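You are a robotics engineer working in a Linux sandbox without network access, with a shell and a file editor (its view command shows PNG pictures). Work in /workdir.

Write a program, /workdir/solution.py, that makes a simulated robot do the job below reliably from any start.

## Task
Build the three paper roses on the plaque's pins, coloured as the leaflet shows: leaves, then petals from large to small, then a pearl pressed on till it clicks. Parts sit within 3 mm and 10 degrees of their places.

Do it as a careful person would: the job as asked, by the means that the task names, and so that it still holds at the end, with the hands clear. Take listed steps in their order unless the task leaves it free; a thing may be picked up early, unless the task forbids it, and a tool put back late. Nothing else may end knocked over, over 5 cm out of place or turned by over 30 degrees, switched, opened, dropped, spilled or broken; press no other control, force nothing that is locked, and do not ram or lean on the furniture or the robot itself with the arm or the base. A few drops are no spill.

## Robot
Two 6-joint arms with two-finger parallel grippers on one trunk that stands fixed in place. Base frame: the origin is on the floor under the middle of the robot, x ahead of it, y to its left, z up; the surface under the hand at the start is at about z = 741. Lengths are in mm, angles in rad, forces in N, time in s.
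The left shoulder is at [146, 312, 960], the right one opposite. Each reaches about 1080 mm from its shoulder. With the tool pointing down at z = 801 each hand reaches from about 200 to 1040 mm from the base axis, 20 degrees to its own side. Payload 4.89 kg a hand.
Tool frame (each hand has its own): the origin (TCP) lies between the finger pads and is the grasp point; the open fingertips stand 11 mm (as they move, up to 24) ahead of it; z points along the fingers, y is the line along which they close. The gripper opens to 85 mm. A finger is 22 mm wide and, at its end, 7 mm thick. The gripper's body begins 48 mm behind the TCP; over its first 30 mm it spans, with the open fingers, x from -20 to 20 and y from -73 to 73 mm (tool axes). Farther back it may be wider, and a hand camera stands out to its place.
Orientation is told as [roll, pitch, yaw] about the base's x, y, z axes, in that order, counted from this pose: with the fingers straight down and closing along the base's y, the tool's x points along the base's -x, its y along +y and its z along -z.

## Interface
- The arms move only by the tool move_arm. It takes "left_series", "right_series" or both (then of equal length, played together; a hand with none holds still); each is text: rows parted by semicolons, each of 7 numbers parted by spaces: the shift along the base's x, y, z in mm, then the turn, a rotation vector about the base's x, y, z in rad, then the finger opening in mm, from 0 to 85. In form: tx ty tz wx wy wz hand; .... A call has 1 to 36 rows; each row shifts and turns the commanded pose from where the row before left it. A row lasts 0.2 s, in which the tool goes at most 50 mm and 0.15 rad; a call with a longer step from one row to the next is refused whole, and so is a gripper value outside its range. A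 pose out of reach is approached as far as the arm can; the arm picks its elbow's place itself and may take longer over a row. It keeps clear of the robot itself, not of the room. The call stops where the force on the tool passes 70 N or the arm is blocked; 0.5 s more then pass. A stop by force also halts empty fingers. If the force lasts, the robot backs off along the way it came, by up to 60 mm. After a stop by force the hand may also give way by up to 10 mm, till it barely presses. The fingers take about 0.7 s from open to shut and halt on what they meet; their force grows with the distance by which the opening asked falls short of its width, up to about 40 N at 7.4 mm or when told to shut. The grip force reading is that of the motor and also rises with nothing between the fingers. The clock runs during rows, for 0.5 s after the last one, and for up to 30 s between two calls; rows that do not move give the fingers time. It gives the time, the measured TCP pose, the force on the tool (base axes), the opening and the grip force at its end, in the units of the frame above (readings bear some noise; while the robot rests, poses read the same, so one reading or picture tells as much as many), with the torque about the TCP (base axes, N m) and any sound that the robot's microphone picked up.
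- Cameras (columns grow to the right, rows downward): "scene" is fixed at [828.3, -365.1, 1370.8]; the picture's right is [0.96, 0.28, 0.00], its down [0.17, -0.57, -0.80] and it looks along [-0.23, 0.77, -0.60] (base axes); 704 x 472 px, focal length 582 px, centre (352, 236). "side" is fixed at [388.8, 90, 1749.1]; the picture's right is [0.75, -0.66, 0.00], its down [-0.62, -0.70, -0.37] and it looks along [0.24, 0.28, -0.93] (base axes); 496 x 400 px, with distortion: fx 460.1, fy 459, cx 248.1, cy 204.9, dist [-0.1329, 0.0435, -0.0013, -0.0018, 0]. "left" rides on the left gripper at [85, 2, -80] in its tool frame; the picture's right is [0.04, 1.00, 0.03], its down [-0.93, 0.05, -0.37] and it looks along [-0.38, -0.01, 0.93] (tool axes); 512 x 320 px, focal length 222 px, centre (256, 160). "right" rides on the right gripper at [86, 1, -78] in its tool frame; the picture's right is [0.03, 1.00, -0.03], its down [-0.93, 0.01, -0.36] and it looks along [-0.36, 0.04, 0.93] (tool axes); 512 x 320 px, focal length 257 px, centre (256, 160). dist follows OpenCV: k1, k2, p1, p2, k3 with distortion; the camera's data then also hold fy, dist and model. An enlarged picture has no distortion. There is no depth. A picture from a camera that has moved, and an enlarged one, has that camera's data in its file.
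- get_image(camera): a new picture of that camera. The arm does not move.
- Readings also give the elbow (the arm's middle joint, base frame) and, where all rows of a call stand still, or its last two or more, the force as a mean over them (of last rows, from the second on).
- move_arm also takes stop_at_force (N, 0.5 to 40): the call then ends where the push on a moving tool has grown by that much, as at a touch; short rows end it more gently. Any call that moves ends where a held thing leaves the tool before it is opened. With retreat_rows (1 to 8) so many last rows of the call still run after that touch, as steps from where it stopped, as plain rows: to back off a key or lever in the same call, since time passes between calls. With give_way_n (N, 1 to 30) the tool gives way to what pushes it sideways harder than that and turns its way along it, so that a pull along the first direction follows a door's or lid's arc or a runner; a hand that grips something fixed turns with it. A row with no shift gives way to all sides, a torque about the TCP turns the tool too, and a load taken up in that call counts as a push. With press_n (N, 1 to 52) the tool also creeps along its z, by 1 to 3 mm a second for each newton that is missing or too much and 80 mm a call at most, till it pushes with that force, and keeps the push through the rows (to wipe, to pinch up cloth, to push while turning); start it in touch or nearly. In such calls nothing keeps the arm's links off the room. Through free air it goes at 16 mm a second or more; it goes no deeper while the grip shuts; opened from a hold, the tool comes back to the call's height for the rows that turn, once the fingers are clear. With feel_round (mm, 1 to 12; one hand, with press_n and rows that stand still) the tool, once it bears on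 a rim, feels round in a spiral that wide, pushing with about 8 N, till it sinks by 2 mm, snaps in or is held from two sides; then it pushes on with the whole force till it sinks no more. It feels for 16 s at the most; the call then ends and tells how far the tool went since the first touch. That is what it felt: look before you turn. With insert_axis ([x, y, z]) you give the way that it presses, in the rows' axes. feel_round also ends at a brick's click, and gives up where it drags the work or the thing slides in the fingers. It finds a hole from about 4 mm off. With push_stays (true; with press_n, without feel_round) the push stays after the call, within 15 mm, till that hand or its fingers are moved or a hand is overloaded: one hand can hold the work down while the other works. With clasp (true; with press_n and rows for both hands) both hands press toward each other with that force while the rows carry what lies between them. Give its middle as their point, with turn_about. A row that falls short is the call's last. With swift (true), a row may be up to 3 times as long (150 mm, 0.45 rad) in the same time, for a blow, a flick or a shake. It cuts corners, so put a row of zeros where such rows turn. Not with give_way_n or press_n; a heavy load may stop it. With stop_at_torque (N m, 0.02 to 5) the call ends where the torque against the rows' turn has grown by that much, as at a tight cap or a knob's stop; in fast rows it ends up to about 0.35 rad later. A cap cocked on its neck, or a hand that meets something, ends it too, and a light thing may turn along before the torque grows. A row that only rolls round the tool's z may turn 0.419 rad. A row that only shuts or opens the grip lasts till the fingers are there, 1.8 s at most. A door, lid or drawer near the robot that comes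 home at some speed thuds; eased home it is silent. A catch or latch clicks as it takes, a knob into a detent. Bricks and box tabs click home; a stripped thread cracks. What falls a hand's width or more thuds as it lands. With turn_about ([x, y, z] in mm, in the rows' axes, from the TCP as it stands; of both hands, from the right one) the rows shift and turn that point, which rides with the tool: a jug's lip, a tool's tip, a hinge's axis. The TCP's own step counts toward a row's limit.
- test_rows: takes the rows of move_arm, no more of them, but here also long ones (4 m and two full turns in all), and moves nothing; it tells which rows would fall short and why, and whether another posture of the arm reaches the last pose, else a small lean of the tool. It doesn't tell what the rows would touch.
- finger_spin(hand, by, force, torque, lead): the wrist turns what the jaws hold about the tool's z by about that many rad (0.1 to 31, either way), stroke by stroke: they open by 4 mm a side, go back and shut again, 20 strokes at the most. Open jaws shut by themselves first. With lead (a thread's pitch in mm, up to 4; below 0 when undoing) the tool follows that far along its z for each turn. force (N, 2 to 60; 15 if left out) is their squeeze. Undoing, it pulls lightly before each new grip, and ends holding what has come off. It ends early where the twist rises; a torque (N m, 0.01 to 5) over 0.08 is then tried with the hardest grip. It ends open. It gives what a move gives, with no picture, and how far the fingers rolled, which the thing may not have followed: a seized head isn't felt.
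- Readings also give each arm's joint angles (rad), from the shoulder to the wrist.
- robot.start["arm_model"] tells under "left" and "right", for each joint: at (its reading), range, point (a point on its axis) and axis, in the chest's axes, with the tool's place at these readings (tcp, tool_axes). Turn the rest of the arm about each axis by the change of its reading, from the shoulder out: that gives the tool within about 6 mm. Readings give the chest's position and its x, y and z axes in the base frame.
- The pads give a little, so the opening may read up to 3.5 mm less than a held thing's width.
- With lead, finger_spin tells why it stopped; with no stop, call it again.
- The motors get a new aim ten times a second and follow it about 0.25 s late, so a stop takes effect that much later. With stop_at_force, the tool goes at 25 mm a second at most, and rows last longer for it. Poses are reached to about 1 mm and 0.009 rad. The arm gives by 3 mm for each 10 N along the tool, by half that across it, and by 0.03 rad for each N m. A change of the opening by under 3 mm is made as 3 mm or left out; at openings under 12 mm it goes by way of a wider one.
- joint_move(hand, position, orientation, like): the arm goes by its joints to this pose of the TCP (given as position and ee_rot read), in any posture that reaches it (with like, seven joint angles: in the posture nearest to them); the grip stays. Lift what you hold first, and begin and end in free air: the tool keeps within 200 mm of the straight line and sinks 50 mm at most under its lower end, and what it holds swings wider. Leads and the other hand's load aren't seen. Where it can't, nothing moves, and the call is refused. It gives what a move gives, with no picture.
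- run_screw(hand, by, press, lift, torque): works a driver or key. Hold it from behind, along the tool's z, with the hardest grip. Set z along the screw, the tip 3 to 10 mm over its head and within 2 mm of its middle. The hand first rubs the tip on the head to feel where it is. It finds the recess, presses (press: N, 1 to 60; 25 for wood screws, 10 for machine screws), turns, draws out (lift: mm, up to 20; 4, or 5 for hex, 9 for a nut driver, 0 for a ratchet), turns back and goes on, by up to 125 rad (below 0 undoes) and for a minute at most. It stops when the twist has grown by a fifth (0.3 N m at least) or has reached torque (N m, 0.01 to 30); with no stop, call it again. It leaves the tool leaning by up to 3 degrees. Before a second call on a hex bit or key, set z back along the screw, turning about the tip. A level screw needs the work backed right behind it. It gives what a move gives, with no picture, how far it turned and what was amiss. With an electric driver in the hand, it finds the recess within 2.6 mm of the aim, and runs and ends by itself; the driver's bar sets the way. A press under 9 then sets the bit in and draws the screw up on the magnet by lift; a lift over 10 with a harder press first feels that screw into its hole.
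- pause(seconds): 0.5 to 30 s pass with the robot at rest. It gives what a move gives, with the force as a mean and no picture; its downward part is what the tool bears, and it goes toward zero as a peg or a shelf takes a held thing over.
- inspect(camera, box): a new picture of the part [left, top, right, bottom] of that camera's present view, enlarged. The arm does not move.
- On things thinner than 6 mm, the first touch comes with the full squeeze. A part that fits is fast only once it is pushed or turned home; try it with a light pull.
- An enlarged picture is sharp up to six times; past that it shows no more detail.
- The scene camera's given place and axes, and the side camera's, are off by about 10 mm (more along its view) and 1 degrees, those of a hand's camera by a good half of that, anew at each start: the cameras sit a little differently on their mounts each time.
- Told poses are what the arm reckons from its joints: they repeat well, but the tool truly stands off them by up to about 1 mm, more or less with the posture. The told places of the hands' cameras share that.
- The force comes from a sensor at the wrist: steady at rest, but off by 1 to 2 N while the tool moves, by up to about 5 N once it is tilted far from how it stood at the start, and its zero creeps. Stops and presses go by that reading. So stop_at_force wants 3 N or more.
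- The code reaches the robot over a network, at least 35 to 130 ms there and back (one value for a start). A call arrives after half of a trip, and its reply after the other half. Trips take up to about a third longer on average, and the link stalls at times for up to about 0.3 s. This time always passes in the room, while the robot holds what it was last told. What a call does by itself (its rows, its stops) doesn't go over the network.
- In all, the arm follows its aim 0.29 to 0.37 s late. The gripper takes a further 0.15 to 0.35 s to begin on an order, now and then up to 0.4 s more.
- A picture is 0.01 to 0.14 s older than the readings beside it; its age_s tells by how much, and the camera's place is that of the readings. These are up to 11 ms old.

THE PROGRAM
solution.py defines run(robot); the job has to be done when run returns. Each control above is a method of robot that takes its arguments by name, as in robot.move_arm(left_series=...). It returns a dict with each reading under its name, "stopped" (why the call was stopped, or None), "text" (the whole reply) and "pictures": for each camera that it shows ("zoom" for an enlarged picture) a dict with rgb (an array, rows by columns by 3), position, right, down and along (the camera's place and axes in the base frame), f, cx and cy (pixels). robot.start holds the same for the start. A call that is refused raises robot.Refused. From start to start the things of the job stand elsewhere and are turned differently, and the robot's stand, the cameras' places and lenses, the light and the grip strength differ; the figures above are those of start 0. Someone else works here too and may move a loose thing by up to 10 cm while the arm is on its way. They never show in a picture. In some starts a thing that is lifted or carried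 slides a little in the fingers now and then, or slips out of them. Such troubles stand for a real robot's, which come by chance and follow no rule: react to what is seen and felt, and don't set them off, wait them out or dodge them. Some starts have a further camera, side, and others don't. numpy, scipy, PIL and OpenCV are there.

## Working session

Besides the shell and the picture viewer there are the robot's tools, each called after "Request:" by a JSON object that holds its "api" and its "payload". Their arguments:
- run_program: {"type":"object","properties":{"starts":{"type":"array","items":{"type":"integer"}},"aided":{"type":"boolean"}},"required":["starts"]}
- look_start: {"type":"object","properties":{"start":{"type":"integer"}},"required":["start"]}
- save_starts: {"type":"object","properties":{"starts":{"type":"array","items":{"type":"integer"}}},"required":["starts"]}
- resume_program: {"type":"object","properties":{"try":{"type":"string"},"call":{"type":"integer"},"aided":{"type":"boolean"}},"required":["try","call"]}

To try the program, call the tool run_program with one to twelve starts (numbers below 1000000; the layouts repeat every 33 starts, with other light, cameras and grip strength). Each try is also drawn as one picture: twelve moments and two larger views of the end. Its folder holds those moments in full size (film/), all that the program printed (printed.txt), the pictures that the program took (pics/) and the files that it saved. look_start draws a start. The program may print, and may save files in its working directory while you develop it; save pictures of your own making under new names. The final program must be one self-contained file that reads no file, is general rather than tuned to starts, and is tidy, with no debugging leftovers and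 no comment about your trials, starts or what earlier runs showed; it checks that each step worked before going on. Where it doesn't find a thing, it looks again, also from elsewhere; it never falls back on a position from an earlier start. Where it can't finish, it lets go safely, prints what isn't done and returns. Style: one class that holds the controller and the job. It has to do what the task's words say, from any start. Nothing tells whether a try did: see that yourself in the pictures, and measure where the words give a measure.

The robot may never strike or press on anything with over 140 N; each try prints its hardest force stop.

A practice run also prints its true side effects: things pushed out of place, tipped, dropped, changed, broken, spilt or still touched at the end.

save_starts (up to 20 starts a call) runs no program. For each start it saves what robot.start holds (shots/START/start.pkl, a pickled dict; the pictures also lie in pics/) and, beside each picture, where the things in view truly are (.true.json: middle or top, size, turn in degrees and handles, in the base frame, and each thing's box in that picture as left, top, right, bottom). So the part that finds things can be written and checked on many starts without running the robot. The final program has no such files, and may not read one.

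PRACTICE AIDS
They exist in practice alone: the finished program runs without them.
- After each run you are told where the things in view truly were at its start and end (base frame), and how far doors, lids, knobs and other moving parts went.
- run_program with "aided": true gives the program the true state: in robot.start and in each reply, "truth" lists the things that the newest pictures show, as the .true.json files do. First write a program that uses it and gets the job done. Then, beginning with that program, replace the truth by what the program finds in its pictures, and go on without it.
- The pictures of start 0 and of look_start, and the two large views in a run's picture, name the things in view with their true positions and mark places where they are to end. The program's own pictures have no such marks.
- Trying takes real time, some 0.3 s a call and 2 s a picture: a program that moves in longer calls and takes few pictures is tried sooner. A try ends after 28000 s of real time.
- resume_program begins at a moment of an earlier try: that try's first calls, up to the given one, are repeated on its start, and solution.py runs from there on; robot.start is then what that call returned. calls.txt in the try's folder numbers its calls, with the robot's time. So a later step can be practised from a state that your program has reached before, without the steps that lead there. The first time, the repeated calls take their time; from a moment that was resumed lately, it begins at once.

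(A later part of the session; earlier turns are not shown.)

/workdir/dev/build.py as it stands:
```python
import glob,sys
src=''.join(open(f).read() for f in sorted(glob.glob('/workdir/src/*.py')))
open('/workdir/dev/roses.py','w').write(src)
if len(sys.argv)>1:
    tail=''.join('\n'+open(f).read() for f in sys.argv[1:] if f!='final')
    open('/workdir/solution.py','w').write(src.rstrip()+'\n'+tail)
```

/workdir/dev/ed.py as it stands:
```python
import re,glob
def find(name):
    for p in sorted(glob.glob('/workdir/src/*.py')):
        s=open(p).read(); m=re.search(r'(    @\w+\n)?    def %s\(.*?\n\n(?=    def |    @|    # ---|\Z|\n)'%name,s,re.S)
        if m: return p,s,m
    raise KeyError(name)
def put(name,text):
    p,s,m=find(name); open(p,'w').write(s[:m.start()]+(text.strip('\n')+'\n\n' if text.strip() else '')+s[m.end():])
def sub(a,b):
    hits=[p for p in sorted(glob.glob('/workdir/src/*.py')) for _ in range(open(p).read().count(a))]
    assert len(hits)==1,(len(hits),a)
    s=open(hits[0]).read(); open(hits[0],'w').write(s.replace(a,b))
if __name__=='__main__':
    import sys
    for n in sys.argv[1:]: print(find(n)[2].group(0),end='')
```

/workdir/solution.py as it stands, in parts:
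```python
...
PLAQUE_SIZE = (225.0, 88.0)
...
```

```bash
cd /workdir && sed -n 520,1010p solution.py
```

```text
        finer = [(a - c) / min(2 * (a - 2 * b + c), -1e-6) for a, b, c in (around[1], around[:, 1])]
        return allowed[row, column], np.array([column, row]) + np.clip(finer, -0.5, 0.5)

    def circle(self, radius, height=0.0):
        return radius * self.level(np.linspace(0, 360, 72, endpoint=False)) + height * UP

    # ------------------------------------------------------------------ calibration

    def sight_fingers(self, shots, reach):
        """Where the corners of the finger pads show: (view in the tool frame, corner, pixel)."""
        sightings = []
        for picture, reading, side in shots:
            view = self.in_tool_frame(self.as_view(picture, reading), reading)
            opening = reading["left_opening"]
            corner = np.array([9.1, side * opening / 2, self.finger_tip(opening)])
            knots = np.array([[2, side * 6.8, -5], [0, side * 6.8, 0], [0, 0, 0], [-18, 0, 0]])
            shape = [np.linspace(a, b, 22)[2:-2] for a, b in zip(knots, knots[1:])]
            score, pixel = self.match(view, corner, shape, reach, 1.0 + reach / 12)
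            if score > 0.4:
                sightings.append((self.as_view(picture), reading, corner, pixel))
        return sightings

    def pin_shape(self, view, tip, length=20.0):
        """Outline of a pin's upper end, told from its tip."""
        away = tip - view["place"]
        side = PIN_RADIUS * self.level(self.bearing(away) + 90)
        count = int(min(5 * length * np.hypot(*away[:2]) / -away[2], 30))
        shape = [self.circle(PIN_RADIUS, -2.5), self.circle(0.72)[::3]]
        if count > 3:
            shape += [np.linspace(edge - 2.5 * UP, edge - length * UP, count) for edge in (side, -side)]
        return [self.scale * line for line in shape]

    def adjust(self, sightings, height=None):
        """Fit the hand camera's mount, and the tips of the pins, to sightings and a felt height."""
        def misfit(values):
            self.mount_shift = values[:3]
            self.mount_turn = Rotation.from_rotvec(values[3:6]).as_matrix()
            self.pins = values[6:].reshape(-1, 3)
            errors = [values[:3] / 10, values[3:6] / 0.01, (values - guess)[6:] / 100]
            if height is not None:
                errors.append((self.pins[:, 2] - height) / 0.15)
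            for raw, reading, what, pixel in sightings:
                position, axes = self.tool_of(reading)
                view = self.corrected(raw, reading)
                point = self.pins[what] if np.isscalar(what) else position + axes @ what
                size = np.linalg.norm(point - view["place"]) / view["f"]
                errors.append((self.project(view, point) - pixel) * size / 0.25)
            return np.concatenate(errors)

        guess = np.r_[self.mount_shift, Rotation.from_matrix(self.mount_turn).as_rotvec(), self.pins.ravel()]
        return np.median(abs(misfit(least_squares(misfit, guess, loss="soft_l1").x)[len(guess):]))

    def calibrate_on_fingers(self):
        """First calibration of the hand's camera, on the finger pads; returns the sightings."""
        shots = []
        for opening in (70, 30):
            self.set_fingers(opening)
            for side in (-1, 1):
                pad = self.position + self.axes @ [4, side * (opening / 2 + 4), 16]
                shots.append((self.enlarge(pad, 24), self.reading, side))
        for reach in (16, 5):
            fingers = self.sight_fingers(shots, reach)
            if len(fingers) < 3 or self.adjust(fingers) > 2:
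                raise Trouble("the fingers do not show clearly in the hand's camera")
        return fingers

    def locate_pins(self, fingers):
        """Sight the pins from three sides, which also completes the camera's calibration."""
        middle, direction = self.plaque
        row = middle + np.outer([1, 0, -1], PIN_PITCH * self.level(direction))
        self.pins = row + (PIN_TOP - PLAQUE_TOP) * UP
        sightings = []
        for heading, slant in ((170, 0), (100, 12), (30, 30)):
            self.go_to_see(self.pins[1], 290, slant=slant, heading=heading)
            for index, tip in enumerate(self.pins):
                picture = self.enlarge(tip, 28)
                view = self.as_view(picture, self.reading)
                if not slant:
                    points = self.grid(tip, 20, 0.5, self.level(direction), self.level(direction - 90))
                    brass = ndimage.gaussian_laplace(self.sample(view, points)[0] @ [-1, -1, 2], 3)
                    tip = points.reshape(-1, 3)[brass.argmax()]
                for reach in (12, 3):
                    score, pixel = self.match(view, tip, self.pin_shape(view, tip), reach)
                    tip = self.on_level(view, pixel, tip[2])
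                if score > 0.25:
                    sightings.append((self.as_view(picture), self.reading, index, pixel))
            misfit = self.adjust(fingers + sightings)
        gaps = np.diff(self.pins, axis=0)
        scale = np.linalg.norm(gaps.mean(0)) / PIN_PITCH
        if len(sightings) < 8 or misfit > 1.5 or abs(scale - 1) > 0.1 or np.ptp(gaps, axis=0).max() > 3:
            raise Trouble("the pins do not show clearly")
        self.scale = scale
        self.pins[:, 2] = self.pins[:, 2].mean()
        self.table = self.pins[0, 2] - PIN_TOP * scale
        return sightings

    def feel_plaque(self, sightings):
        """Touch the plaque lightly, which tells all heights better than pictures do."""
        middle, direction = self.plaque
        spot = middle + 1.5 * (middle - self.pins[1]) * [1, 1, 0] - PIN_PITCH / 2 * self.level(direction)
        corner = self.low_corner(self.opening, 35)
        self.travel(self.pose_with(corner, spot + 10 * UP, direction, 35))
        if not self.lower(corner, spot[2] - 8, 3, 0.6):
            raise Trouble("the plaque is not felt")
        top = self.where(corner)[2]
        self.rise(50)
        self.adjust(sightings, top + (PIN_TOP - PLAQUE_TOP) * self.scale)
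        self.scale = np.linalg.norm(self.pins[0] - self.pins[2]) / (2 * PIN_PITCH)
        self.table = top - PLAQUE_TOP * self.scale
        self.pins[:, 2] = self.table + PIN_TOP * self.scale

    # ------------------------------------------------------------------ the room

    def warmth(self, view, points):
        """How much redder than blue the points look, which shadows hardly change."""
        rgb, seen = self.sample(view, points)
        return (rgb[..., 0] - rgb[..., 2]) / (rgb[..., 0] + rgb[..., 2] + 20), seen

    def find_wall(self, views, inside):
        """The wall on the left begins where the warm colour of the table top ends."""
        best = (0.0, None)
        offsets, along = np.arange(10.0, 500, 2), np.arange(-300.0, 460, 8)
        origin = np.array([*inside[:2], self.table])
        for direction in np.arange(45.0, 135, 0.5):
            normal, tangent = self.level(direction), self.level(direction - 90)
            points = origin + offsets[:, None, None] * normal + along[None, :, None] * tangent
            votes = 0
            for view in views:
                warmth, seen = self.warmth(view, points)
                votes += (np.clip((warmth[:-4] - warmth[4:]) / 0.15, -1, 1) * seen[4:] * seen[:-4]).sum(1)
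            votes = ndimage.gaussian_filter1d(votes, 1)
            if votes.max() > best[0]:
                best = (votes.max(), np.array([[*-normal, normal @ origin + offsets[votes.argmax() + 2]]]))
        if best[0] < 12:
            raise Trouble("the table's edge at the wall does not show")
        return best[1]

    def find_plaque(self, view):
        """The plaque is paler than the table on all sides: (score, (middle, direction of its length))."""
        best = (0.06, None)
        long, short = np.round(np.array(PLAQUE_SIZE) / 4).astype(int)
        for direction in range(56, 125, 2):
            points = self.grid(np.array([*REACH_MIDDLE, self.table + PLAQUE_TOP]), 440, 2,
                               self.level(direction), self.level(direction - 90))
            warmth, seen = self.warmth(view, points)
            sides = []
            for axis, half, band in ((0, short, (2 * long - 9, 5)), (1, long, (7, 2 * short - 9))):
                strip = cv2.blur(warmth * seen, band)
                sides += [np.roll(strip, way * (half + min(band) // 2 + 1), axis)
                          - np.roll(strip, way * (half - min(band) // 2 - 1), axis) for way in (-1, 1)]
            scores = (np.prod(np.maximum(sides, 0), 0) * np.maximum(np.min(sides, 0), 0)) ** 0.2 * seen
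            scores *= cv2.blur(self.sample(view, points)[0][..., 2], (2 * long, 2 * short)) > 70
            if scores.max() > best[0]:
                best = (scores.max(), (points.reshape(-1, 3)[scores.argmax()], direction))
        return best

    def raised_points(self, views):
        """Points on sharp edges above the table, by sweeping level planes through near views."""
        def detail(view):
            root = np.sqrt(view["rgb"] + 6)
            return cv2.GaussianBlur(root, (0, 0), 0.6) - cv2.GaussianBlur(root, (0, 0), 2.5)

        first, others = views[0], [{**view, "rgb": detail(view)} for view in views[1:]]
        own = detail(first)
        pixels = np.indices(own.shape[:2])[::-1].transpose(1, 2, 0)
        rays = self.ray(first, pixels)
        rays /= np.maximum(-rays[..., 2:], 0.05)
        drops = 1 / np.linspace(0.9 / (first["place"][2] - self.table), 1 / 130, 90)
        costs = []
        for drop in (*drops, 1e6):
            cost = 0
            for view in others:
                seen, inside = self.sample(view, first["place"] + drop * rays)
                energy = cv2.blur((own ** 2 + seen ** 2).sum(2), (5, 5))
                cost += np.where(inside, cv2.blur(((own - seen) ** 2).sum(2), (5, 5)) / (energy + 1e-3), 1)
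            costs.append(cost.astype(np.float32) / len(others))
        riding, costs = costs[-1], np.array(costs[:-1])
        best = costs.argmin(0).clip(1, len(drops) - 2)
        before, least, after = (np.take_along_axis(costs, best[None] + k, 0)[0] for k in (-1, 0, 1))
        rival = np.where(abs(np.arange(len(drops))[:, None, None] - best) > 5, costs, 9).min(0)
        finer = best + np.clip((before - after) / (2 * (before + after - 2 * least) + 1e-6), -1, 1)
        points = first["place"] + np.interp(finer, np.arange(len(drops)), drops)[..., None] * rays
        strength = np.linalg.norm(own, axis=2)
        hand = ndimage.binary_dilation((riding < 0.15) & (strength > 0.6), iterations=7)
        sure = (least < 0.2) & (rival > 0.12 + 2 * least) & (strength > 0.6) & ~hand
        for view in others:
            sure &= self.sample(view, first["place"] + drops[0] * rays)[1]
        return points[sure & (np.hypot(rays[..., 0], rays[..., 1]) < 2.5)]

    def find_leaflet(self, points):
        """The sloped sheet beyond the plaque: middle of its foot, its axes and its width."""
        middle, direction = self.plaque
        ahead, left = self.level(direction - 90), self.level(direction)
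        offset = points - middle
        sheet = points[(offset @ ahead > 150) & (abs(offset @ left) < 400) & (offset[:, 2] > 15)]
        if len(sheet) < 500:
            raise Trouble("the leaflet does not show")
        planes = [(np.cross(b - a, c - a), a) for a, b, c in self.random.choice(sheet, (200, 3))]
        on = max((abs((sheet - a) @ normal) < 4 * np.linalg.norm(normal) for normal, a in planes), key=np.sum)
        centre = sheet[on].mean(0)
        normal = np.linalg.svd(sheet[on] - centre, full_matrices=False)[2][2]
        normal *= np.sign(normal[2])
        across = self.level(self.bearing(normal) + 90)
        upward = np.cross(normal, across)
        spread = np.sort((sheet[on] - centre) @ across)
        runs = np.split(spread[::20], np.flatnonzero(np.diff(spread[::20]) > 25) + 1)
        first, last = max(runs, key=len)[[0, -1]]
        foot = centre + across * (first + last) / 2 + upward * (self.table - centre[2]) / upward[2]
        return foot, across, upward, last - first

    def map_obstacles(self, points):
        """Wrap the leaflet, and whatever else stands tall on the table, in convex solids."""
        def face(normal, point, margin):
            return [*normal, -normal @ point - margin]

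        foot, across, upward, width = self.leaflet
        back = np.cross(UP, across)
        sheet = np.array([face(np.cross(across, upward), foot, 6),
                          face(across, foot, width / 2), face(-across, foot, width / 2 - 3)])
        middle, direction = self.plaque
        limits = [face(-back, foot, -90), face(self.level(direction), middle, -640)]
        solids = [sheet, *np.array(limits)[:, None]]
        height = points[:, 2] - self.table
        beside = (points @ sheet[:, :3].T + sheet[:, 3]).max(1) > 20
        tall = points[(height > 30) & beside & (self.plaque_distance(points) > 20)]
        tall = tall[cKDTree(tall).query_ball_point(tall, 8, return_length=True) >= 10]
        cells = ((tall[:, :2] - middle[:2]) // 5 + 200).astype(int).clip(0, 399)
        taken = np.zeros((400, 400), bool)
        taken[tuple(cells.T)] = True
        groups = ndimage.label(ndimage.distance_transform_edt(~taken) < 5.5)[0][tuple(cells.T)]
        for group in np.unique(groups):
            cloud = tall[groups == group]
            if np.sum(cloud[:, 2] > self.table + 50) >= 100:
                skirt = [cloud * [1, 1, 0] + 10 * self.level(turn) + UP * (self.table + rise)
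                         for turn in range(0, 360, 60) for rise in (-50, 10)]
                hull = ConvexHull(np.round(np.vstack([cloud, *skirt]) / 4) * 4)
                solids.append(np.unique(hull.equations.round(4), axis=0) - [0, 0, 0, 3])
        return solids

    def plaque_distance(self, points, with_blocks=False):
        """How far points lie outside the plaque, or also its corner blocks, seen from above."""
        middle, direction = self.plaque
        beyond = abs((points - middle) @ self.level([direction, direction - 90]).T)
        beyond -= self.scale * np.array(PLAQUE_SIZE) / 2
        return np.minimum(beyond.max(-1), abs(beyond + 3).max(-1) - 15 if with_blocks else np.inf)

    def read_leaflet(self, view):
        """From the plaque's picture from above: the pins' colours, and where the petals point."""
        foot, across, upward, width = self.leaflet
        sheet = self.grid(foot + upward * width / 3, width / 2 + 10, 0.6, across, -upward)
        rgb, seen = self.sample(view, sheet)
        paper = cv2.morphologyEx(cv2.blur(rgb, (5, 5)), cv2.MORPH_CLOSE, np.ones((101, 1)))
        tint = (rgb + 3) / (paper + 3)
        for threshold in (0.8, 0.7, 0.88):
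            ink = ndimage.binary_opening((tint[..., 2] < threshold) & seen, np.ones((5, 5)))
            ink = ndimage.binary_fill_holes(ink)
            for x, y, wide, high, area in cv2.connectedComponentsWithStats(ink.astype(np.uint8))[2][1:]:
                if not (100 < wide < 250 and 2.2 < wide / high < 2.9 and area > 0.85 * wide * high):
                    continue
                panel = tint[y:y + high, x:x + wide]
                rows, columns = np.indices((high, wide))
                ground = np.median(panel.reshape(-1, 3), 0)
                row = np.average(rows, weights=np.linalg.norm(np.minimum(panel - ground, 0), axis=2) ** 2)
                radii = [np.hypot(columns - wide * (0.5 + k * PIN_PITCH / PLAQUE_SIZE[0]), rows - row) / wide
                         for k in (-1, 0, 1)]
                colours = [self.colour_name(np.median(panel[(r > 0.035) & (r < 0.09)], 0)) for r in radii]
                if sorted(colours) == sorted(ROSE_COLOURS):
                    middle, direction = self.plaque
                    pins_far = (self.pins[1] - middle) @ self.level(direction - 90) > 0
                    same_way = pins_far == (row < high / 2)
                    return (colours, direction - 180) if same_way else (colours[::-1], direction)
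        raise Trouble("the leaflet's view from above cannot be read")

    def near_plaque(self, ahead, left):
        """A point of the table, told from the plaque's middle."""
        middle, direction = self.plaque
        return np.array([*middle[:2], self.table]) + [ahead, left] @ self.level([direction - 90, direction])

    def stereo_views(self):
        """Pictures from here and from two places close by."""
        views, here = [self.look()], self.pose
        for turns in ((0, 180), (90, 270)):
            poses = np.array([here + np.r_[40 * self.level(turn), 0, 0] for turn in turns])
            self.travel(poses[self.clearance(poses, self.opening).argmax()])
            views.append(self.look())
        return views

    @staticmethod
    def insist(step, times):
        """Repeat a step, which is told the number of the attempt, until it works."""
        for attempt in range(times):
            try:
                return step(attempt)
            except Trouble as trouble:
                if attempt == times - 1:
                    raise
                print(f"again: {trouble}")

    def locate_wall(self, attempt):
        view = self.look(("left", "right", "scene")[attempt])
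        self.solids = [self.find_wall([view], self.position)]

    def locate_plaque(self, attempt):
        """Find the plaque from afar, then from above, and calibrate the hand's camera on the way."""
        self.plaque, self.pins = None, np.zeros((0, 3))
        finds = [self.find_plaque(self.look(camera)) for camera in ("left", "scene")]
        guess = sorted(finds, key=lambda find: -find[0])[attempt % 2][1]
        if guess:
            target = guess[0]
        else:
            wall, target = self.solids[0][0], np.array([550.0 + 80 * attempt, 0, self.table])
            target -= wall[:3] * (wall @ [*target, 1] - 330)
        self.go_to_see(target, 400, slant=-14, heading=180 - 30 * attempt)
        fingers = self.calibrate_on_fingers()
        self.set_fingers(14)
        self.plaque = self.find_plaque(self.zoom(target, 220))[1]
        if self.plaque is None:
            raise Trouble("the plaque does not show")
        pins = self.locate_pins(fingers)
        view = self.zoom(self.plaque[0], 150)
        middle, _ = self.find_plaque(view)[1] or self.plaque
        direction = self.bearing(self.pins[0] - self.pins[2])
        ahead = self.level(direction - 90)
        middle = self.pins[1] - ahead * np.sign((self.pins[1] - middle) @ ahead) * PIN_OFFSET * self.scale
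        self.plaque = (np.array([*middle[:2], self.seat(0)]), direction)
        self.white = self.ring_colour(view, self.plaque[0], (15, 35))
        self.feel_plaque(fingers + pins)

    def map_room(self, attempt):
        """Find the leaflet, the wall and the other obstacles by stereo from the hand."""
        stations = []
        for ahead, left, distance, slant, heading in STATIONS:
            self.go_to_see(self.near_plaque(ahead + 30 * attempt, left), distance, slant=slant, heading=heading)
            stations.append(self.stereo_views())
        points = np.vstack([self.raised_points(views) for views in stations])
        self.leaflet = self.find_leaflet(points)
        wall = self.find_wall([views[0] for views in stations], self.plaque[0])
        self.solids = [wall, *self.map_obstacles(points)]

    def learn_colours(self, attempt):
        """Look at the leaflet, at another part of it in each attempt, and read it."""
        foot, across, upward, width = self.leaflet
        sideways, up = ((0.3, 0.17), (0.3, 0.2), (0, 0.2), (-0.3, 0.2), (0.25, 0.5), (-0.25, 0.5))[attempt]
        panel = foot + width * (sideways * across + up * upward)
        self.go_to_see(panel, 380, slant=45 if attempt else 35, heading=20)
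        self.colours, self.rose_turn = self.read_leaflet(self.zoom(panel, 0.2 * width))

    def survey(self):
        self.park_right_arm()
        self.insist(self.locate_wall, 3)
        self.insist(self.locate_plaque, 4)
        self.insist(self.map_room, 2)
        self.insist(self.learn_colours, 6)
        self.search()

    # ------------------------------------------------------------------ finding parts

    @staticmethod
    def colour_name(tint):
        """Name of a colour given as shares of white."""
        hue, saturation, _ = cv2.cvtColor(np.float32([[tint]]), cv2.COLOR_RGB2HSV)[0, 0]
        if saturation < 0.25:
            return "white"
        return min(HUES, key=lambda name: abs((hue - HUES[name] + 180) % 360 - 180))

    def rim_shape(self, kind, spin):
        """Outline of a leaf ring or petal cup, told from the middle of its foot."""
        kind = KINDS[kind]
        angles = np.linspace(0, 360, 120, endpoint=False) + 1.5
        notch = abs(self.wrap(angles * kind.petals)) / 180
        radii = kind.radius - kind.notch * notch ** kind.roundness
        return [self.scale * (radii[:, None] * self.level(angles + spin + kind.twist) + (kind.height - 1) * UP)]

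    def pearl_shape(self, eye, foot, axis):
        """Outline, seen from the eye, of a pearl whose dome points along the axis."""
        sides = np.linalg.svd(axis[None])[2][1:]
        ring = self.circle(1)[::2, :2] @ sides
        middle = UP * (PEARL_LENGTH / 2 if abs(axis[2]) > 0.7 else 6.1)
        body = self.scale * np.vstack([middle + (along - PEARL_LENGTH / 2) * axis + radius * ring
                                       for along, radius in PEARL_PROFILE])
        outline = body[ConvexHull(body @ np.linalg.svd((foot - eye)[None])[2][1:].T).vertices]
        outline = np.vstack([outline, outline[0]])
        way = np.r_[0, np.cumsum(np.linalg.norm(np.diff(outline, axis=0), axis=1))]
        return [np.stack([np.interp(np.linspace(0, way[-1], 80), way, c) for c in outline.T], 1)]

    def lying_axis(self, direction):
        return self.level(direction) * np.cos(np.radians(PEARL_SLOPE)) + UP * np.sin(np.radians(PEARL_SLOPE))

    def ring_colour(self, view, centre, span):
        """Median colour between two radii around a centre."""
        rings = np.array([centre + self.circle(radius)[::3] for radius in np.linspace(*span, 5)])
        return np.median(self.sample(view, rings)[0].reshape(-1, 3), 0) + 2

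    def stands_out(self, view, place, outline, colour):
        """Share of an outline along which the colour is inside it but not outside."""
        outward = self.level(self.bearing(outline))
        rgb, seen = self.sample(view, np.array([place + outline + way * outward for way in (-2.2, 2.5, 5)]))
        shares = (rgb + 2) / (rgb + 2).sum(2, keepdims=True)
        unlike = np.linalg.norm(shares - colour / colour.sum(), axis=2)
        return np.mean(np.clip((unlike[1:].max(0) - unlike[0] - 0.01) / 0.04, 0, 1) * seen[2])

    def sheet_corner(self, view, place):
        """Whether a white patch goes on to one side, as a corner of the plaque or the leaflet does."""
        middle, direction = self.plaque
        along = abs((place - middle) @ self.level(direction))
        if self.plaque_distance(place) < 14 and along < self.scale * PLAQUE_SIZE[0] / 2 - 20:
            return False
        warmth = self.warmth(view, np.array([place + self.circle(radius, 6) for radius in (2.5, 13.5)]))[0]
        return np.mean(abs(warmth[1] - np.median(warmth[0])) < 0.04) > 0.12

    def spot(self, view, centre, half, step=0.7):
        """All parts that a picture shows in a square around a centre, at that centre's height."""
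        points = self.grid(centre + 9 * UP, half, step)
        rgb, seen = self.sample(view, points)
        edges = self.edges(rgb, 1.3) * ndimage.binary_erosion(seen, iterations=4)
        slant = (centre - view["place"]) / (centre - view["place"])[2]
        found = []
        for name, kind in KINDS.items():
            if name == "pearl":
                axes = [UP, *(self.lying_axis(turn) for turn in range(0, 360, 20))]
                outlines = [self.pearl_shape(view["place"], centre, axis)[0] for axis in axes]
            else:
                spins = np.linspace(0, 360 / kind.petals, int(kind.notch * 1.3) + 2, endpoint=False)
                outlines = [self.rim_shape(name, spin)[0] for spin in spins]
            flat = [(line - (line[:, 2:] - 9) * slant)[:, :2] * [1, -1] / step for line in outlines]
            scores = np.array([self.outline_scores(edges, [line]) for line in flat])
            best = scores.max(0)
            for row, column in np.argwhere((best == ndimage.maximum_filter(best, 15)) & (best > 0.17)):
                place = points[row, column] - 9 * UP
                colour = self.ring_colour(view, place + 6 * UP, (0.3 * kind.radius, 0.7 * kind.radius))
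                outline = outlines[scores[:, row, column].argmax()]
                share = self.stands_out(view, place, outline, colour)
                found.append({"kind": name, "colour": self.colour_name(colour / self.white),
                              "place": place, "score": best[row, column] * share})
        return [part for part in found if self.plausible(part, view)]

    def plausible(self, part, view):
        """Whether a find can be a loose part: not one on a pin, and not a picture on the leaflet."""
        colours = {"leaf": ["green"], "pearl": ["white"]}.get(part["kind"], ROSE_COLOURS)
        point = np.r_[part["place"] + 9 * UP, 1]
        seats = np.array([[*pin[:2], self.seat(layer)]
                          for pin, count in zip(self.pins, self.built) for layer in range(count + 1)])
        on_pins = self.on_level(view, self.project(view, seats), part["place"][2])
        return (part["score"] > (0.22 if part["kind"] == "pearl" else 0.1) and part["colour"] in colours
                and all((faces @ point).max() > -6 for faces in self.solids)
                and np.linalg.norm(on_pins - part["place"], axis=1).min() > 9)

    @staticmethod
    def apart(one, other):
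        """Whether two finds can be different parts."""
        radii = [KINDS[part["kind"]].radius for part in (one, other)]
        return np.linalg.norm((one["place"] - other["place"])[:2]) > max(radii) + 0.3 * min(radii)

    def ground(self, place):
        """The point of the table, or of the plaque, under a place."""
        return np.array([*place[:2], self.seat(0) if self.plaque_distance(place) < 0 else self.table])

    def missing(self, kind, colour):
        """How many parts of a kind and colour are neither built in nor known to lie somewhere."""
        layer = LAYERS.index(kind)
        wanted = sum(count <= layer and self.colour_for(pin, kind) == colour
                     for pin, count in enumerate(self.built))
        return wanted - len(self.known(kind, colour))

    def known(self, kind, colour):
        return [part for part in self.parts if (part["kind"], part["colour"]) == (kind, colour)]

    def colour_for(self, pin, kind):
        return {"leaf": "green", "pearl": "white"}.get(kind, self.colours[pin])

    def scan(self, centre, heading=None):
        """Look at a stretch of the table from above and renew what is known of the parts there."""
        def shown(part):
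            ring = part["place"] + self.circle(KINDS[part["kind"]].radius + 12)
            return self.sample(view, ring[None])[1].all() and abs(ring - centre).max() < 190

        centre = np.array([*centre[:2], self.table])
        self.go_to_see(centre, 360, heading=heading)
        view = self.zoom(centre, 135)
        finds = self.spot(view, centre, 190) + [{**part, "score": 0.3} for part in self.parts if shown(part)]
        self.parts = [part for part in self.parts if not shown(part)]
        doubts = 0
        for part in sorted(finds, key=lambda find: -find["score"] * KINDS[find["kind"]].radius ** 0.5):
            if not all(self.apart(part, other) for other in self.parts):
                continue
            if part["score"] < 0.42:
                if doubts == 4 or self.missing(part["kind"], part["colour"]) < 1:
                    continue
                if not self.examine(part):
                    doubts += 1
                    continue
```

```bash
cd /workdir && sed -n 1010,1520p solution.py
```

```text
                    continue
            self.parts.append(part)

    def search(self, enough=lambda: False, heading=None):
        """Scan the table all around the plaque."""
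        for ahead, left in ((-1, -1), (-1, 0), (-1, 1), (0, 1), (1, 1), (1, 0), (0, 0), (0, -1), (1, -1)):
            if enough():
                return
            self.scan(self.near_plaque(175 * ahead, 190 * left - 15), heading)

    def comb_plaque(self):
        """Look closely over the plaque for a pearl, which hardly shows on it from afar."""
        places = np.array([self.ground(self.near_plaque(ahead, left))
                           for ahead in (-30, -10, 10, 30) for left in range(-90, 91, 20)])
        self.go_to_see(self.plaque[0], 300, heading=self.random.uniform(60, 200))
        finds = [self.fit_pearl(place, 15) for place in places[self.room_at(places, self.posts()) > 0]]
        place = max(finds, key=lambda find: find[0])[1]
        part = {"kind": "pearl", "colour": "white", "place": place}
        if self.examine(part):
            self.parts.append(part)

    def fit(self, view, place, shapes, reach, blur=1.5):
        """Which of several shapes lies best near a place: (score, its place, its index)."""
        results = [self.match(view, place, shape, reach, blur) for shape in shapes]
        index = int(np.argmax([score for score, _ in results]))
        return results[index][0], self.on_level(view, results[index][1], place[2]), index

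    def fit_ring(self, kind, place, reach):
        """Close look at a leaf ring or cup: (score, middle of its foot, spin)."""
        view = self.zoom(place + 6 * UP, KINDS[kind].radius + reach + 2)
        hub, place = self.fit_disc(view, kind, place, reach)
        spins = np.arange(0, 360 / KINDS[kind].petals, 2)
        rim, _, index = self.fit(view, place, [self.rim_shape(kind, spin) for spin in spins], 1.5, 3.0)
        return min(hub, rim), place, spins[index]

    def fit_disc(self, view, kind, place, reach):
        """Fit the round top of an upright part, a hub or a pearl's cap: (score, middle of its foot)."""
        discs = [PEARL_CAP] if kind == "pearl" else [(HOLE_RADIUS, HUB_HEIGHT), (HUB_RADIUS, HUB_HEIGHT)]
        shapes = [[self.scale * self.circle(size * radius, height) for radius, height in discs]
                  for size in (0.96, 0.98, 1, 1.02, 1.04)]
        return self.fit(view, place, shapes, reach)[:2]

    def fit_pearl(self, place, reach, about=None):
        """Close look at a pearl: (score, place, direction of its dome or None where it stands).

        Seen aslant its ends look alike, so the dome's rough direction may be given.
        """
        view = self.zoom(place + 7 * UP, 14 + reach)
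        standing = self.fit_disc(view, "pearl", place, reach)
        turns = np.arange(0, 360, 10) if about is None else about + np.arange(-130, 131, 10)
        for finer in (np.arange(-8, 9, 2), 0):
            shapes = [self.pearl_shape(view["place"], place, self.lying_axis(turn)) for turn in turns]
            score, found, index = self.fit(view, place, shapes, reach, 2.0)
            turns = turns[index] + finer
        if score < 0.56 and self.sheet_corner(view, found):
            score = 0
        return (*standing, None) if standing[0] > max(score, 0.4) else (score, found, float(turns))

    def leaning(self, kind, place):
        """Whether a leaf ring or cup at this place must be leaning on the plaque's edge."""
        return kind != "pearl" and 0 < self.plaque_distance(place) < 0.8 * KINDS[kind].radius

    def examine(self, part, about=None):
        """Renew a part's place and turn from an enlarged picture; tells whether it is there."""
        kind, place = part["kind"], self.ground(part["place"])
        if kind == "pearl":
            score, place, turn = self.fit_pearl(place, 10, about)
            there = score > 0.36
        else:
            score, place, turn = self.fit_ring(kind, place, 10)
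            there = score > (0.2 if self.leaning(kind, place) else 0.28)
        if there:
            part.update(place=place, turn=turn)
        return there

    # ------------------------------------------------------------------ gripping

    def held_foot(self, grip, lean):
        """Middle of a part's foot in the tool frame, when it is gripped with this lean."""
        angle, side = np.radians(abs(lean)), 1 if lean >= 0 else -1
        ahead = grip.ahead
        if ahead is None:
            rise, slope = grip.contact * self.scale - grip.clear, max(np.tan(angle), 1e-6)
            ahead = (min(rise / slope, 22 / np.cos(angle) - rise * slope) - rise * slope) / 2
        corner = self.low_corner(grip.width * self.scale, lean)
        return corner + np.array([side * ahead, 0, -grip.clear]) @ self.frame(0, lean)

    def best_pose(self, poses, cost, opening, posts, lifts=(0, 30, 60)):
        """Of several poses the one with the best mix of room and cost; it is also free from above."""
        poses = np.reshape(poses, (-1, 5))
        room = np.min([self.clearance(self.raised(poses, lift), opening, posts=posts) for lift in lifts], 0)
        if not np.any(room > 0):
            raise NoRoom("no room for the hand")
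        return poses[np.where(room > 0, cost - 4 * np.sqrt(room.clip(0, 16)), np.inf).argmin()]

    def choose_grip(self, part, grip, headings=HEADINGS, dislike=0.0):
        """The best pose in which to take a part; dislike is an extra cost for each heading."""
        poses = np.array([self.pose_with(self.held_foot(grip, lean), part["place"], heading, lean)
                          for lean in grip.leans for heading in headings])
        cost = abs(poses[:, 3] - 60) / 40 + abs(poses[:, 4] - grip.leans[0]) / 3
        cost += np.tile(np.zeros(len(headings)) + dislike, len(grip.leans))
        return self.best_pose(poses, cost, grip.width * self.scale + grip.spare, self.posts(part))

    def load_shape(self):
        """Points around the held part, as balls of the tool frame."""
        ring = self.circle(KINDS[self.held["part"]["kind"]].width * self.scale / 2, 4)[::6]
        points = np.vstack([ring, ring * [0.5, 0.5, 0], [0, 0, 0]]) @ self.frame(0, self.held["lean"])
        return np.c_[self.held["foot"] + points, np.zeros(len(points))]

    def pick(self, part, grip, pose):
        """Take a part and lift it."""
        foot, width = self.held_foot(grip, pose[4]), grip.width * self.scale
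        turn = part["turn"]
        hover = self.raised(pose, 32)
        out_of_view = 2.2 * KINDS[part["kind"]].radius + 10
        openings = np.linspace(width + grip.spare, max(width + grip.spare, out_of_view), 8)
        self.opening = max((gap for gap in openings if self.clearance(hover, gap) > 2), default=openings[0])
        self.travel(hover)
        if not self.examine(part, turn):
            raise Trouble("the part is no longer where it was seen")
        if (turn is None) != (part["turn"] is None) or turn is not None and abs(
                self.wrap(part["turn"] - turn, 360 / max(KINDS[part["kind"]].petals, 1))) > 12:
            raise Trouble("the part has turned")
        place = part["place"]
        self.set_fingers(width + grip.spare)
        self.settle(foot, place + 20 * UP, 0.8)
        touched = self.lower(foot, place[2] + (2.5 if grip.feel else 0), step=4)
        if grip.feel and not touched:
            self.settle(foot, place + 2.5 * UP, 0.45)
            touched = self.lower(foot, place[2] - 4, 3, 0.5)
        if touched:
            if self.where(foot)[2] > place[2] + 2.5:
                raise Trouble("the fingers met something too high")
            if part["kind"] != "leaf":
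                self.rise(0.4)
        elif part["kind"] == "pearl":
            self.settle(foot, place, 0.45)
        foot = (place - self.position) @ self.axes * [1, 0, 1]
        self.set_fingers(width - grip.squeeze)
        if self.reading["left_gripper_force"] < 6:
            self.set_fingers(width + 3)
            self.set_fingers(width - grip.squeeze - 1)
        self.check_grip()
        self.held = {"part": part, "grip": grip, "foot": foot, "heading": pose[3], "lean": pose[4]}
        self.parts = [other for other in self.parts if other is not part]
        self.rise(6, 3)
        self.rise(self.table + 24 - place[2])
        self.check_grip()

    def room_at(self, spots, posts):
        """How far places are from the posts and the solids and, on the table, from the plaque."""
        room = (np.linalg.norm(spots[:, None, :2] - posts[:, :2], axis=2) - posts[:, 2]).min(1)
        beside = np.minimum(room, self.plaque_distance(spots, with_blocks=True))
        room = np.where(spots[:, 2] < self.seat(0) - 1, beside, room)
        for faces in self.solids:
            room = np.minimum(room, (spots @ faces[:, :3].T + faces[:, 3]).max(1) / 2.5)
        return room

    def free_spots(self, near, radius):
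        """Places of the bare table around the plaque, the nearest first."""
        spots = np.array([self.near_plaque(ahead, left)
                          for ahead in range(-190, 191, 20) for left in range(-220, 181, 20)])
        spots = spots[self.room_at(spots, self.posts()) > radius]
        return spots[np.argsort(np.linalg.norm((spots - near)[:, :2], axis=1))]

    def plan_rake(self, part):
        """A pose with the shut fingertips just over a part, and the shift that draws it clear."""
        place, posts = part["place"], self.posts(part)
        ways = self.level(np.arange(0.0, 360, 10))
        room = sum(self.room_at(place + length * ways, posts).clip(None, 40) for length in (10, 20, 30, 40))
        homeward = ways @ self.level(self.bearing(self.base - place))
        for way in ways[np.argsort(-room - 20 * homeward)[:8]]:
            above = place + 14 * UP - way * (5 if part["kind"] == "pearl" else 0)
            poses = np.array([self.pose_with(self.low_corner(0, lean), above, heading, lean)
                              for heading in range(-20, 420, 5) for lean in (-40, -30, *range(20, 66, 5))])
            shift = np.r_[40 * way, 0, 0]
            poses = poses[self.clearance(poses + shift, 0, posts=posts) > 0]
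            with suppress(NoRoom):
                cost = abs(poses[:, 4] - 45) / 6 + abs(poses[:, 3] - 60) / 40
                return self.best_pose(poses, cost, 0, posts, (0, 25)), shift
        raise Trouble("the part lies where the hand cannot get at it")

    def rake(self, part):
        """Draw a part that is hemmed in toward free room."""
        pose, shift = self.plan_rake(part)
        self.set_fingers(0)
        self.travel(self.raised(pose, 12))
        self.lower(self.low_corner(0, pose[4]), part["place"][2] + 1.5, 3, 0.8)
        self.follow([self.raised(self.pose, -1.5)], rest=1)
        self.follow([self.pose + shift], 4, stop_at_force=14)
        self.rise(30)
        part["place"] = self.ground(part["place"] + shift[:3] / 2)

    def plan_put_down(self, kind, grip, lean, headings=HEADINGS, dislike=0.0):
        """A pose in which the fingers, at this lean, touch a free spot of the table."""
        width = grip.width * self.scale
        spots = self.free_spots(self.near_plaque(-130, -60), KINDS[kind].radius + 28)[:24]
        poses = np.array([self.pose_with(self.low_corner(width, lean), spot, heading, lean)
                          for spot in spots for heading in headings])
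        cost = np.add.outer(np.arange(len(spots)) / 5, abs(np.array(headings) - self.pose[3]) / 30 + dislike)
        return self.best_pose(poses, cost.ravel(), width + grip.spare, self.posts())

    def put_down(self, pose):
        """Set the held part on the table."""
        part, grip, foot = self.held["part"], self.held["grip"], self.held["foot"]
        width = grip.width * self.scale
        corner = self.low_corner(width, pose[4])
        self.travel(self.raised(pose, 22), self.load_shape(), 30)
        if self.lower(corner, self.table + 7, step=3) or self.lower(corner, self.table - 4, 3, 0.5):
            self.rise(0.4)
        part["place"] = self.ground(self.where(foot))
        self.parts.append(part)
        self.let_go(grip.spare)
        self.rise(35)

    def let_go(self, spare):
        self.held = None
        self.set_fingers(min(85, self.reading["left_opening"] + spare))

    # ------------------------------------------------------------------ pearls

    def stand_pearl(self, part):
        """Stand a lying pearl on its hole; where the hand can't get at it so, first lay it elsewhere."""
        headings = np.array([(part["turn"] + 180) % 360 + lap + extra
                             for lap in (-360, 0, 360) for extra in (0, -5, 5, -10, 10)])
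        askew = abs(self.wrap(headings - part["turn"] - 180))
        try:
            pose = self.choose_grip(part, PEARL_TIPPING, headings, askew)
            upright = self.plan_put_down("pearl", PEARL_TIPPING, pose[4] - 90 + PEARL_SLOPE)
        except NoRoom:
            self.relay_pearl(part)
            return
        self.pick(part, PEARL_TIPPING, pose)
        self.put_down(upright)

    def relay_pearl(self, part):
        """Lay a pearl on a free spot with its hole pointing where the fingers can well point."""
        headings = np.arange(-20, 420, 5)
        askew = abs(self.wrap(headings - part["turn"], 180))
        pose = self.choose_grip(part, PEARL_CARRYING, headings, np.minimum(askew, 110 - askew) / 2)
        self.pick(part, PEARL_CARRYING, pose)
        hole = self.wrap(part["turn"] + 180 - pose[3])
        if self.reading["left_opening"] < 14 * self.scale:
            hole = 180 * round(hole / 180)
        dislike = abs(self.wrap(headings + hole - 75)) / 3
        self.put_down(self.plan_put_down("pearl", PEARL_CARRYING, pose[4], headings, dislike))

    def press_pearl(self, pin):
        """Press on the pearl with shut fingers, harder and harder, until it clicks."""
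        felt = self.touch_rose(pin, LAYERS.index("pearl"))
        for _ in range(30 if felt else 0):
            if self.clicked[pin] or abs(self.reading["left_wrist_force"][2]) > 56:
                break
            if self.follow([self.raised(self.pose, -1.5)], rest=1):
                break
        self.rise(45)
        if not self.clicked[pin]:
            raise Trouble("the pearl does not click")

    # ------------------------------------------------------------------ threading

    def sight_pin(self, pin):
        """Renew a pin's place from close by, since the plaque has some play."""
        tip = self.pins[pin]
        view = self.zoom(tip, 14)
        length = min(20, tip[2] - self.seat(self.built[pin]))
        score, found, _ = self.fit(view, tip, [self.pin_shape(view, tip, length)], 2.5, 1.0)
        if score > 0.22:
            self.pins[pin] = found

    def sight_held(self, kind, foot, reach):
        """Where a held part's foot truly is in the tool frame; None if it does not show upright."""
        place = self.where(foot)
        view = self.zoom(place + 8 * UP, 10 + reach)
        score, place = self.fit_disc(view, kind, place, reach)
        return (place - self.position) @ self.axes if score > 0.25 else None

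    def other_posts(self, pin):
        posts = self.posts()
        return posts[np.linalg.norm(posts[:, :2] - self.pins[pin, :2], axis=1) > 1]

    def carry_to(self, pin):
        """Bring the held part beside a pin's tip, with its petals pointing as the leaflet shows."""
        part, foot = self.held["part"], self.held["foot"]
        kind, width = KINDS[part["kind"]], self.held["grip"].width * self.scale
        seat = np.array([*self.pins[pin, :2], self.seat(self.built[pin])])
        headings, askew = np.arange(-24.0, 420, 6), 0
        if kind.petals:
            as_drawn = self.held["heading"] + self.rose_turn - part["turn"]
            headings += as_drawn % 6
            askew = abs(self.wrap(headings - as_drawn, 360 / kind.petals))
        poses = np.array([self.pose_with(foot, seat + 4 * UP, heading, self.pose[4]) for heading in headings])
        behind = np.c_[-(kind.radius + 16) * self.level(headings), np.zeros((len(poses), 2))]
        waiting = self.raised(poses + behind, self.pins[pin, 2] + 6 - seat[2])
        load = self.load_shape()
        cramped = self.clearance(waiting, width, load) < 3
        cost = abs(headings - self.pose[3]) / 40 + 1.5 * askew + 200 * cramped
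        pose = self.best_pose(poses, cost, width + 8, self.other_posts(pin))
        self.travel(waiting[list(headings).index(pose[3])], load, 30)

    def thread(self, pin):
        """Lower the held part over a pin and let go of it there."""
        kind, grip, foot = self.held["part"]["kind"], self.held["grip"], self.held["foot"]
        self.carry_to(pin)
        self.sight_pin(pin)
        # Right over the pin, the hub beneath a pearl would look like the pearl's cap.
        aside = self.level(self.pose[3]) * (19 if kind == "pearl" else 0)
        for attempt in range(4):
            tip = self.pins[pin] + np.r_[self.random.normal(size=2), 0] * 0.3 * attempt
            self.settle(foot, tip + 8 * UP - aside, 1.5)
            foot = self.sight_held(kind, foot, 8)
            if foot is None:
                raise Trouble("the part has shifted in the fingers")
            self.settle(foot, tip + 8 * UP, 2.5)
            self.settle(foot, tip + 3 * UP, 0.45)
            self.lower(foot, tip[2] - 6, step=1)
            if self.where(foot)[2] < tip[2] - 3.5:
                break
            self.rise(8)
            self.check_grip()
        else:
            raise Trouble("the part does not go over the pin")
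        if self.lower(foot, self.seat(self.built[pin]) + 0.5, 4, 3) and kind != "pearl":
            self.rise(1.5)
        self.let_go(min(8, grip.spare + 1))
        if kind != "pearl":
            self.true_up(pin, kind, grip, foot)
        self.rise(self.pins[pin, 2] + 28 - self.where(foot)[2])

    def true_up(self, pin, kind, grip, foot):
        """Where a part has turned on its pin as the fingers opened, grip it again and turn it back."""
        seat = np.array([*self.pins[pin, :2], self.seat(self.built[pin])])
        pivot, opening = self.pose[:3] + self.frame(*self.pose[3:]) @ foot, self.opening
        for _ in range(2):
            score, _, turn = self.fit_ring(kind, seat, 3)
            error = self.wrap(self.rose_turn - turn, 360 / KINDS[kind].petals)
            pose = self.pose_with(foot, pivot, self.pose[3] + error, self.pose[4])
            room = self.clearance(self.raised(pose, 4), opening, posts=self.other_posts(pin))
            if score < 0.2 or abs(error) < 5.5 or room < 0:
                return
            self.set_fingers(grip.width * self.scale - grip.squeeze)
            self.follow([pose], rest=1, stop_at_force=8)
            self.set_fingers(opening)

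    def seat_error(self, pin, layer, heading=None):
        """Look from the side how far the topmost part on a pin lies above this layer's seat."""
        seat = np.array([*self.pins[pin, :2], self.seat(layer)])
        self.go_to_see(seat + 10 * UP, 210, off_axis=12, slant=30, heading=heading)
        view = self.zoom(seat + 12 * UP, 22)
        errors = np.arange(-9, self.pins[pin, 2] - seat[2], 1.5)
        scores = np.array([self.fit_disc(view, LAYERS[layer], seat + error * UP, 1.0)[0] for error in errors])
        if scores.max() < 0.33:
            raise Trouble("nothing shows on the pin")
        return np.average(errors, weights=(scores - 0.7 * scores.max()).clip(0))

    def seated(self, pin, layer):
        """Whether a layer is seen on its seat; one that hangs higher on the pin is nudged down."""
        for turn in (0, 60, -120):
            with suppress(Trouble):
                error = self.seat_error(pin, layer, self.pose[3] + turn)
                if error < 3.5:
                    return error > -HUB_HEIGHT / 2
                self.touch_rose(pin, layer)
                self.rise(45)
        return False

    def touch_rose(self, pin, layer):
        """Come down lightly on a layer with the fingertips; tells whether it was felt."""
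        opening = 0 if LAYERS[layer] == "pearl" else 8
        tip = np.array([0, 0, self.finger_tip(opening)])
        above = self.pins[pin] + (PEARL_LENGTH + 6) * UP
        poses = np.array([self.pose_with(tip, above, heading, lean)
                          for heading in HEADINGS for lean in (0, 4, 8, 12)])
        cost = abs(poses[:, 3] - self.pose[3]) / 40 + 2 * poses[:, 4]
        pose = self.best_pose(poses, cost, opening, self.posts())
        self.set_fingers(opening)
        self.travel(pose)
        self.settle(tip, above, 1.0)
        return self.lower(tip, self.seat(layer) + (HUB_HEIGHT if opening else PEARL_LENGTH - 4))

    # ------------------------------------------------------------------ the job

    def fetch(self, kind, colour, pin):
        """Go and look at a loose part of a kind and colour; it is searched for where none is known."""
        def failures(part):
            return sum(np.linalg.norm(part["place"] - place) < 15 for place in self.tried)

        def candidates():
            return [part for part in self.known(kind, colour) if failures(part) < 2]

        for heading in (None, self.random.uniform(90, 200)):
            self.search(lambda: candidates() or self.missing(kind, colour) < 1, heading)
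        if kind == "pearl" and not self.known(kind, colour):
            self.comb_plaque()
        if not self.known(kind, colour):
            raise Trouble(f"no {colour} {kind} part is to be seen")
        part = min(self.known(kind, colour),
                   key=lambda part: np.linalg.norm(part["place"] - self.pins[pin]) + 300 * failures(part))
        self.tried.append(part["place"])
        return self.revisit(part)

    def revisit(self, part):
        """Look at a part and its neighbours again; returns its new record."""
        self.scan(part["place"], 70)
        for other in self.known(part["kind"], part["colour"]):
            if np.linalg.norm((other["place"] - part["place"])[:2]) < 25 and self.examine(other):
                return other
        raise Trouble("the part is no longer where it was seen")

    def take_ring(self, part):
        """Pick up a leaf ring or cup, and see how the grip has turned it."""
        if self.leaning(part["kind"], part["place"]):
            raise NoRoom("the part leans on the plaque")
        kind = KINDS[part["kind"]]
        grip = LEAF_HUB if part["kind"] == "leaf" else CUP_RIM._replace(width=kind.width)
        steps = np.arange(-120 // kind.step, 420 // kind.step, 1 if kind.step < 20 else 1 / 4)
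        headings = part["turn"] + kind.first + steps * kind.step
        dislike = 25 * abs(self.wrap(steps, 1)) + self.random.uniform(0, 1, len(steps))
        self.pick(part, grip, self.choose_grip(part, grip, headings, dislike))
        score, _, turn = self.fit_ring(part["kind"], self.where(self.held["foot"]), 3)
        if score > 0.2:
            part["turn"] = turn

    def take(self, part):
        """Get a part into the fingers upright, raking it out or standing it up first if need be."""
        for _ in range(6):
            try:
                if part["kind"] != "pearl":
                    return self.take_ring(part)
                if part["turn"] is None:
                    return self.pick(part, PEARL_UPRIGHT, self.choose_grip(part, PEARL_UPRIGHT))
                self.stand_pearl(part)
            except NoRoom:
                if self.held:
                    raise
                self.rake(part)
            part = self.revisit(part)
        raise Trouble("the part cannot be taken")

    def add_layer(self, pin):
        """One attempt at a rose's next layer; a look at the pin decides whether it has worked."""
        layer = self.built[pin]
        kind = LAYERS[layer]
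        part = self.fetch(kind, self.colour_for(pin, kind), pin)
        self.take(part)
        if not self.attempt(self.thread, pin):
            self.recover()
        if not self.seated(pin, layer):
            raise Trouble(f"the {self.colours[pin]} rose's {kind} part is not on its seat")
        self.built[pin] += 1

    def recover(self):
        """Empty the hand, bring it clear of the work and look what lies there now."""
        self.empty_hand()
        self.scan(self.position)

    def empty_hand(self):
        """Put a held part on a free spot of the table, and lift the hand."""
        if self.held and self.reading["left_gripper_force"] > 2.5:
            self.rise(max(5, self.pins[0, 2] + 8 - self.where(self.held["foot"])[2]), 5)
            self.put_down(self.plan_put_down(self.held["part"]["kind"], self.held["grip"], self.held["lean"]))
        else:
            self.let_go(4)
            self.rise(max(0, self.table + 95 - self.position[2]))

    def build_layer(self, layer, attempts):
        """Add a layer to each rose that is ready for it; a pearl is pressed on at once."""
        for pin in range(3):
            for _ in range(attempts):
                if self.built[pin] == layer and not self.attempt(self.add_layer, pin):
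                    self.attempt(self.recover)
                if self.built[pin] == len(LAYERS) and not self.clicked[pin]:
                    self.attempt(self.press_pearl, pin)

    def attempt(self, step, *arguments):
        """Run a step; tells whether it got through."""
        try:
            step(*arguments)
            return True
        except (Trouble, self.robot.Refused) as trouble:
            print(f"trouble: {trouble}")
            self.resync()
            return False

    def build(self):
        if self.attempt(self.survey):
            for attempts in (5, 3):
                for layer in range(len(LAYERS)):
                    self.build_layer(layer, attempts)
            self.attempt(self.empty_hand)
            self.attempt(self.go_to_see, self.plaque[0], 360)
        for name, count, clicked in zip(("left", "middle", "right"), self.built, self.clicked):
            if not clicked:
                lacking = ", ".join(LAYERS[count:]) or "the pearl's click"
                print(f"not done: the {name} rose lacks: {lacking}")
        if all(self.clicked):
            print("all three roses are built")


def run(robot):
    RoseBuilder(robot).build()
```

```bash
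cd /workdir && python3 - <<'E'
import sys; sys.path.insert(0,'dev')
from ed import *
sub('''        best = (0.06, None)
        long, short''','''        best, wall = (0.06, None), self.solids[0][0]
        long, short''')
sub('''(2 * long, 2 * short)) > 70
''','''(2 * long, 2 * short)) > 70
            scores *= points @ wall[:3] + wall[3] > PLAQUE_SIZE[0] / 2
''')
E
python3 dev/build.py && python3 dev/build.py final && python3 dev/ed.py find_plaque && ls shots | wc -l && ls dev && python3 -m pyflakes solution.py 2>&1 | head
```

```text
    def find_plaque(self, view):
        """The plaque is paler than the table on all sides: (score, (middle, direction of its length))."""
        best, wall = (0.06, None), self.solids[0][0]
        long, short = np.round(np.array(PLAQUE_SIZE) / 4).astype(int)
        for direction in range(56, 125, 2):
            points = self.grid(np.array([*REACH_MIDDLE, self.table + PLAQUE_TOP]), 440, 2,
                               self.level(direction), self.level(direction - 90))
            warmth, seen = self.warmth(view, points)
            sides = []
            for axis, half, band in ((0, short, (2 * long - 9, 5)), (1, long, (7, 2 * short - 9))):
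                strip = cv2.blur(warmth * seen, band)
                sides += [np.roll(strip, way * (half + min(band) // 2 + 1), axis)
                          - np.roll(strip, way * (half - min(band) // 2 - 1), axis) for way in (-1, 1)]
            scores = (np.prod(np.maximum(sides, 0), 0) * np.maximum(np.min(sides, 0), 0)) ** 0.2 * seen
            scores *= cv2.blur(self.sample(view, points)[0][..., 2], (2 * long, 2 * short)) > 70
            scores *= points @ wall[:3] + wall[3] > PLAQUE_SIZE[0] / 2
            if scores.max() > best[0]:
                best = (scores.max(), (points.reshape(-1, 3)[scores.argmax()], direction))
        return best

40
base.py
build.py
chk.py
ed.py
final_v1.py
final_v2.py
ld.py
mont.py
pd.py
pd2.py
ph.py
pk.py
reach.py
rec.py
resume.py
roses.py
sc.py
show.py
sl.py
sp.py
sp2.py
stats.py
t_collect.py
t_feas.py
tr.py
trace.py
x_cup.py
x_drop.py
x_leaf.py
x_off.py
x_rel.py
python3.13: No module named pyflakes
```

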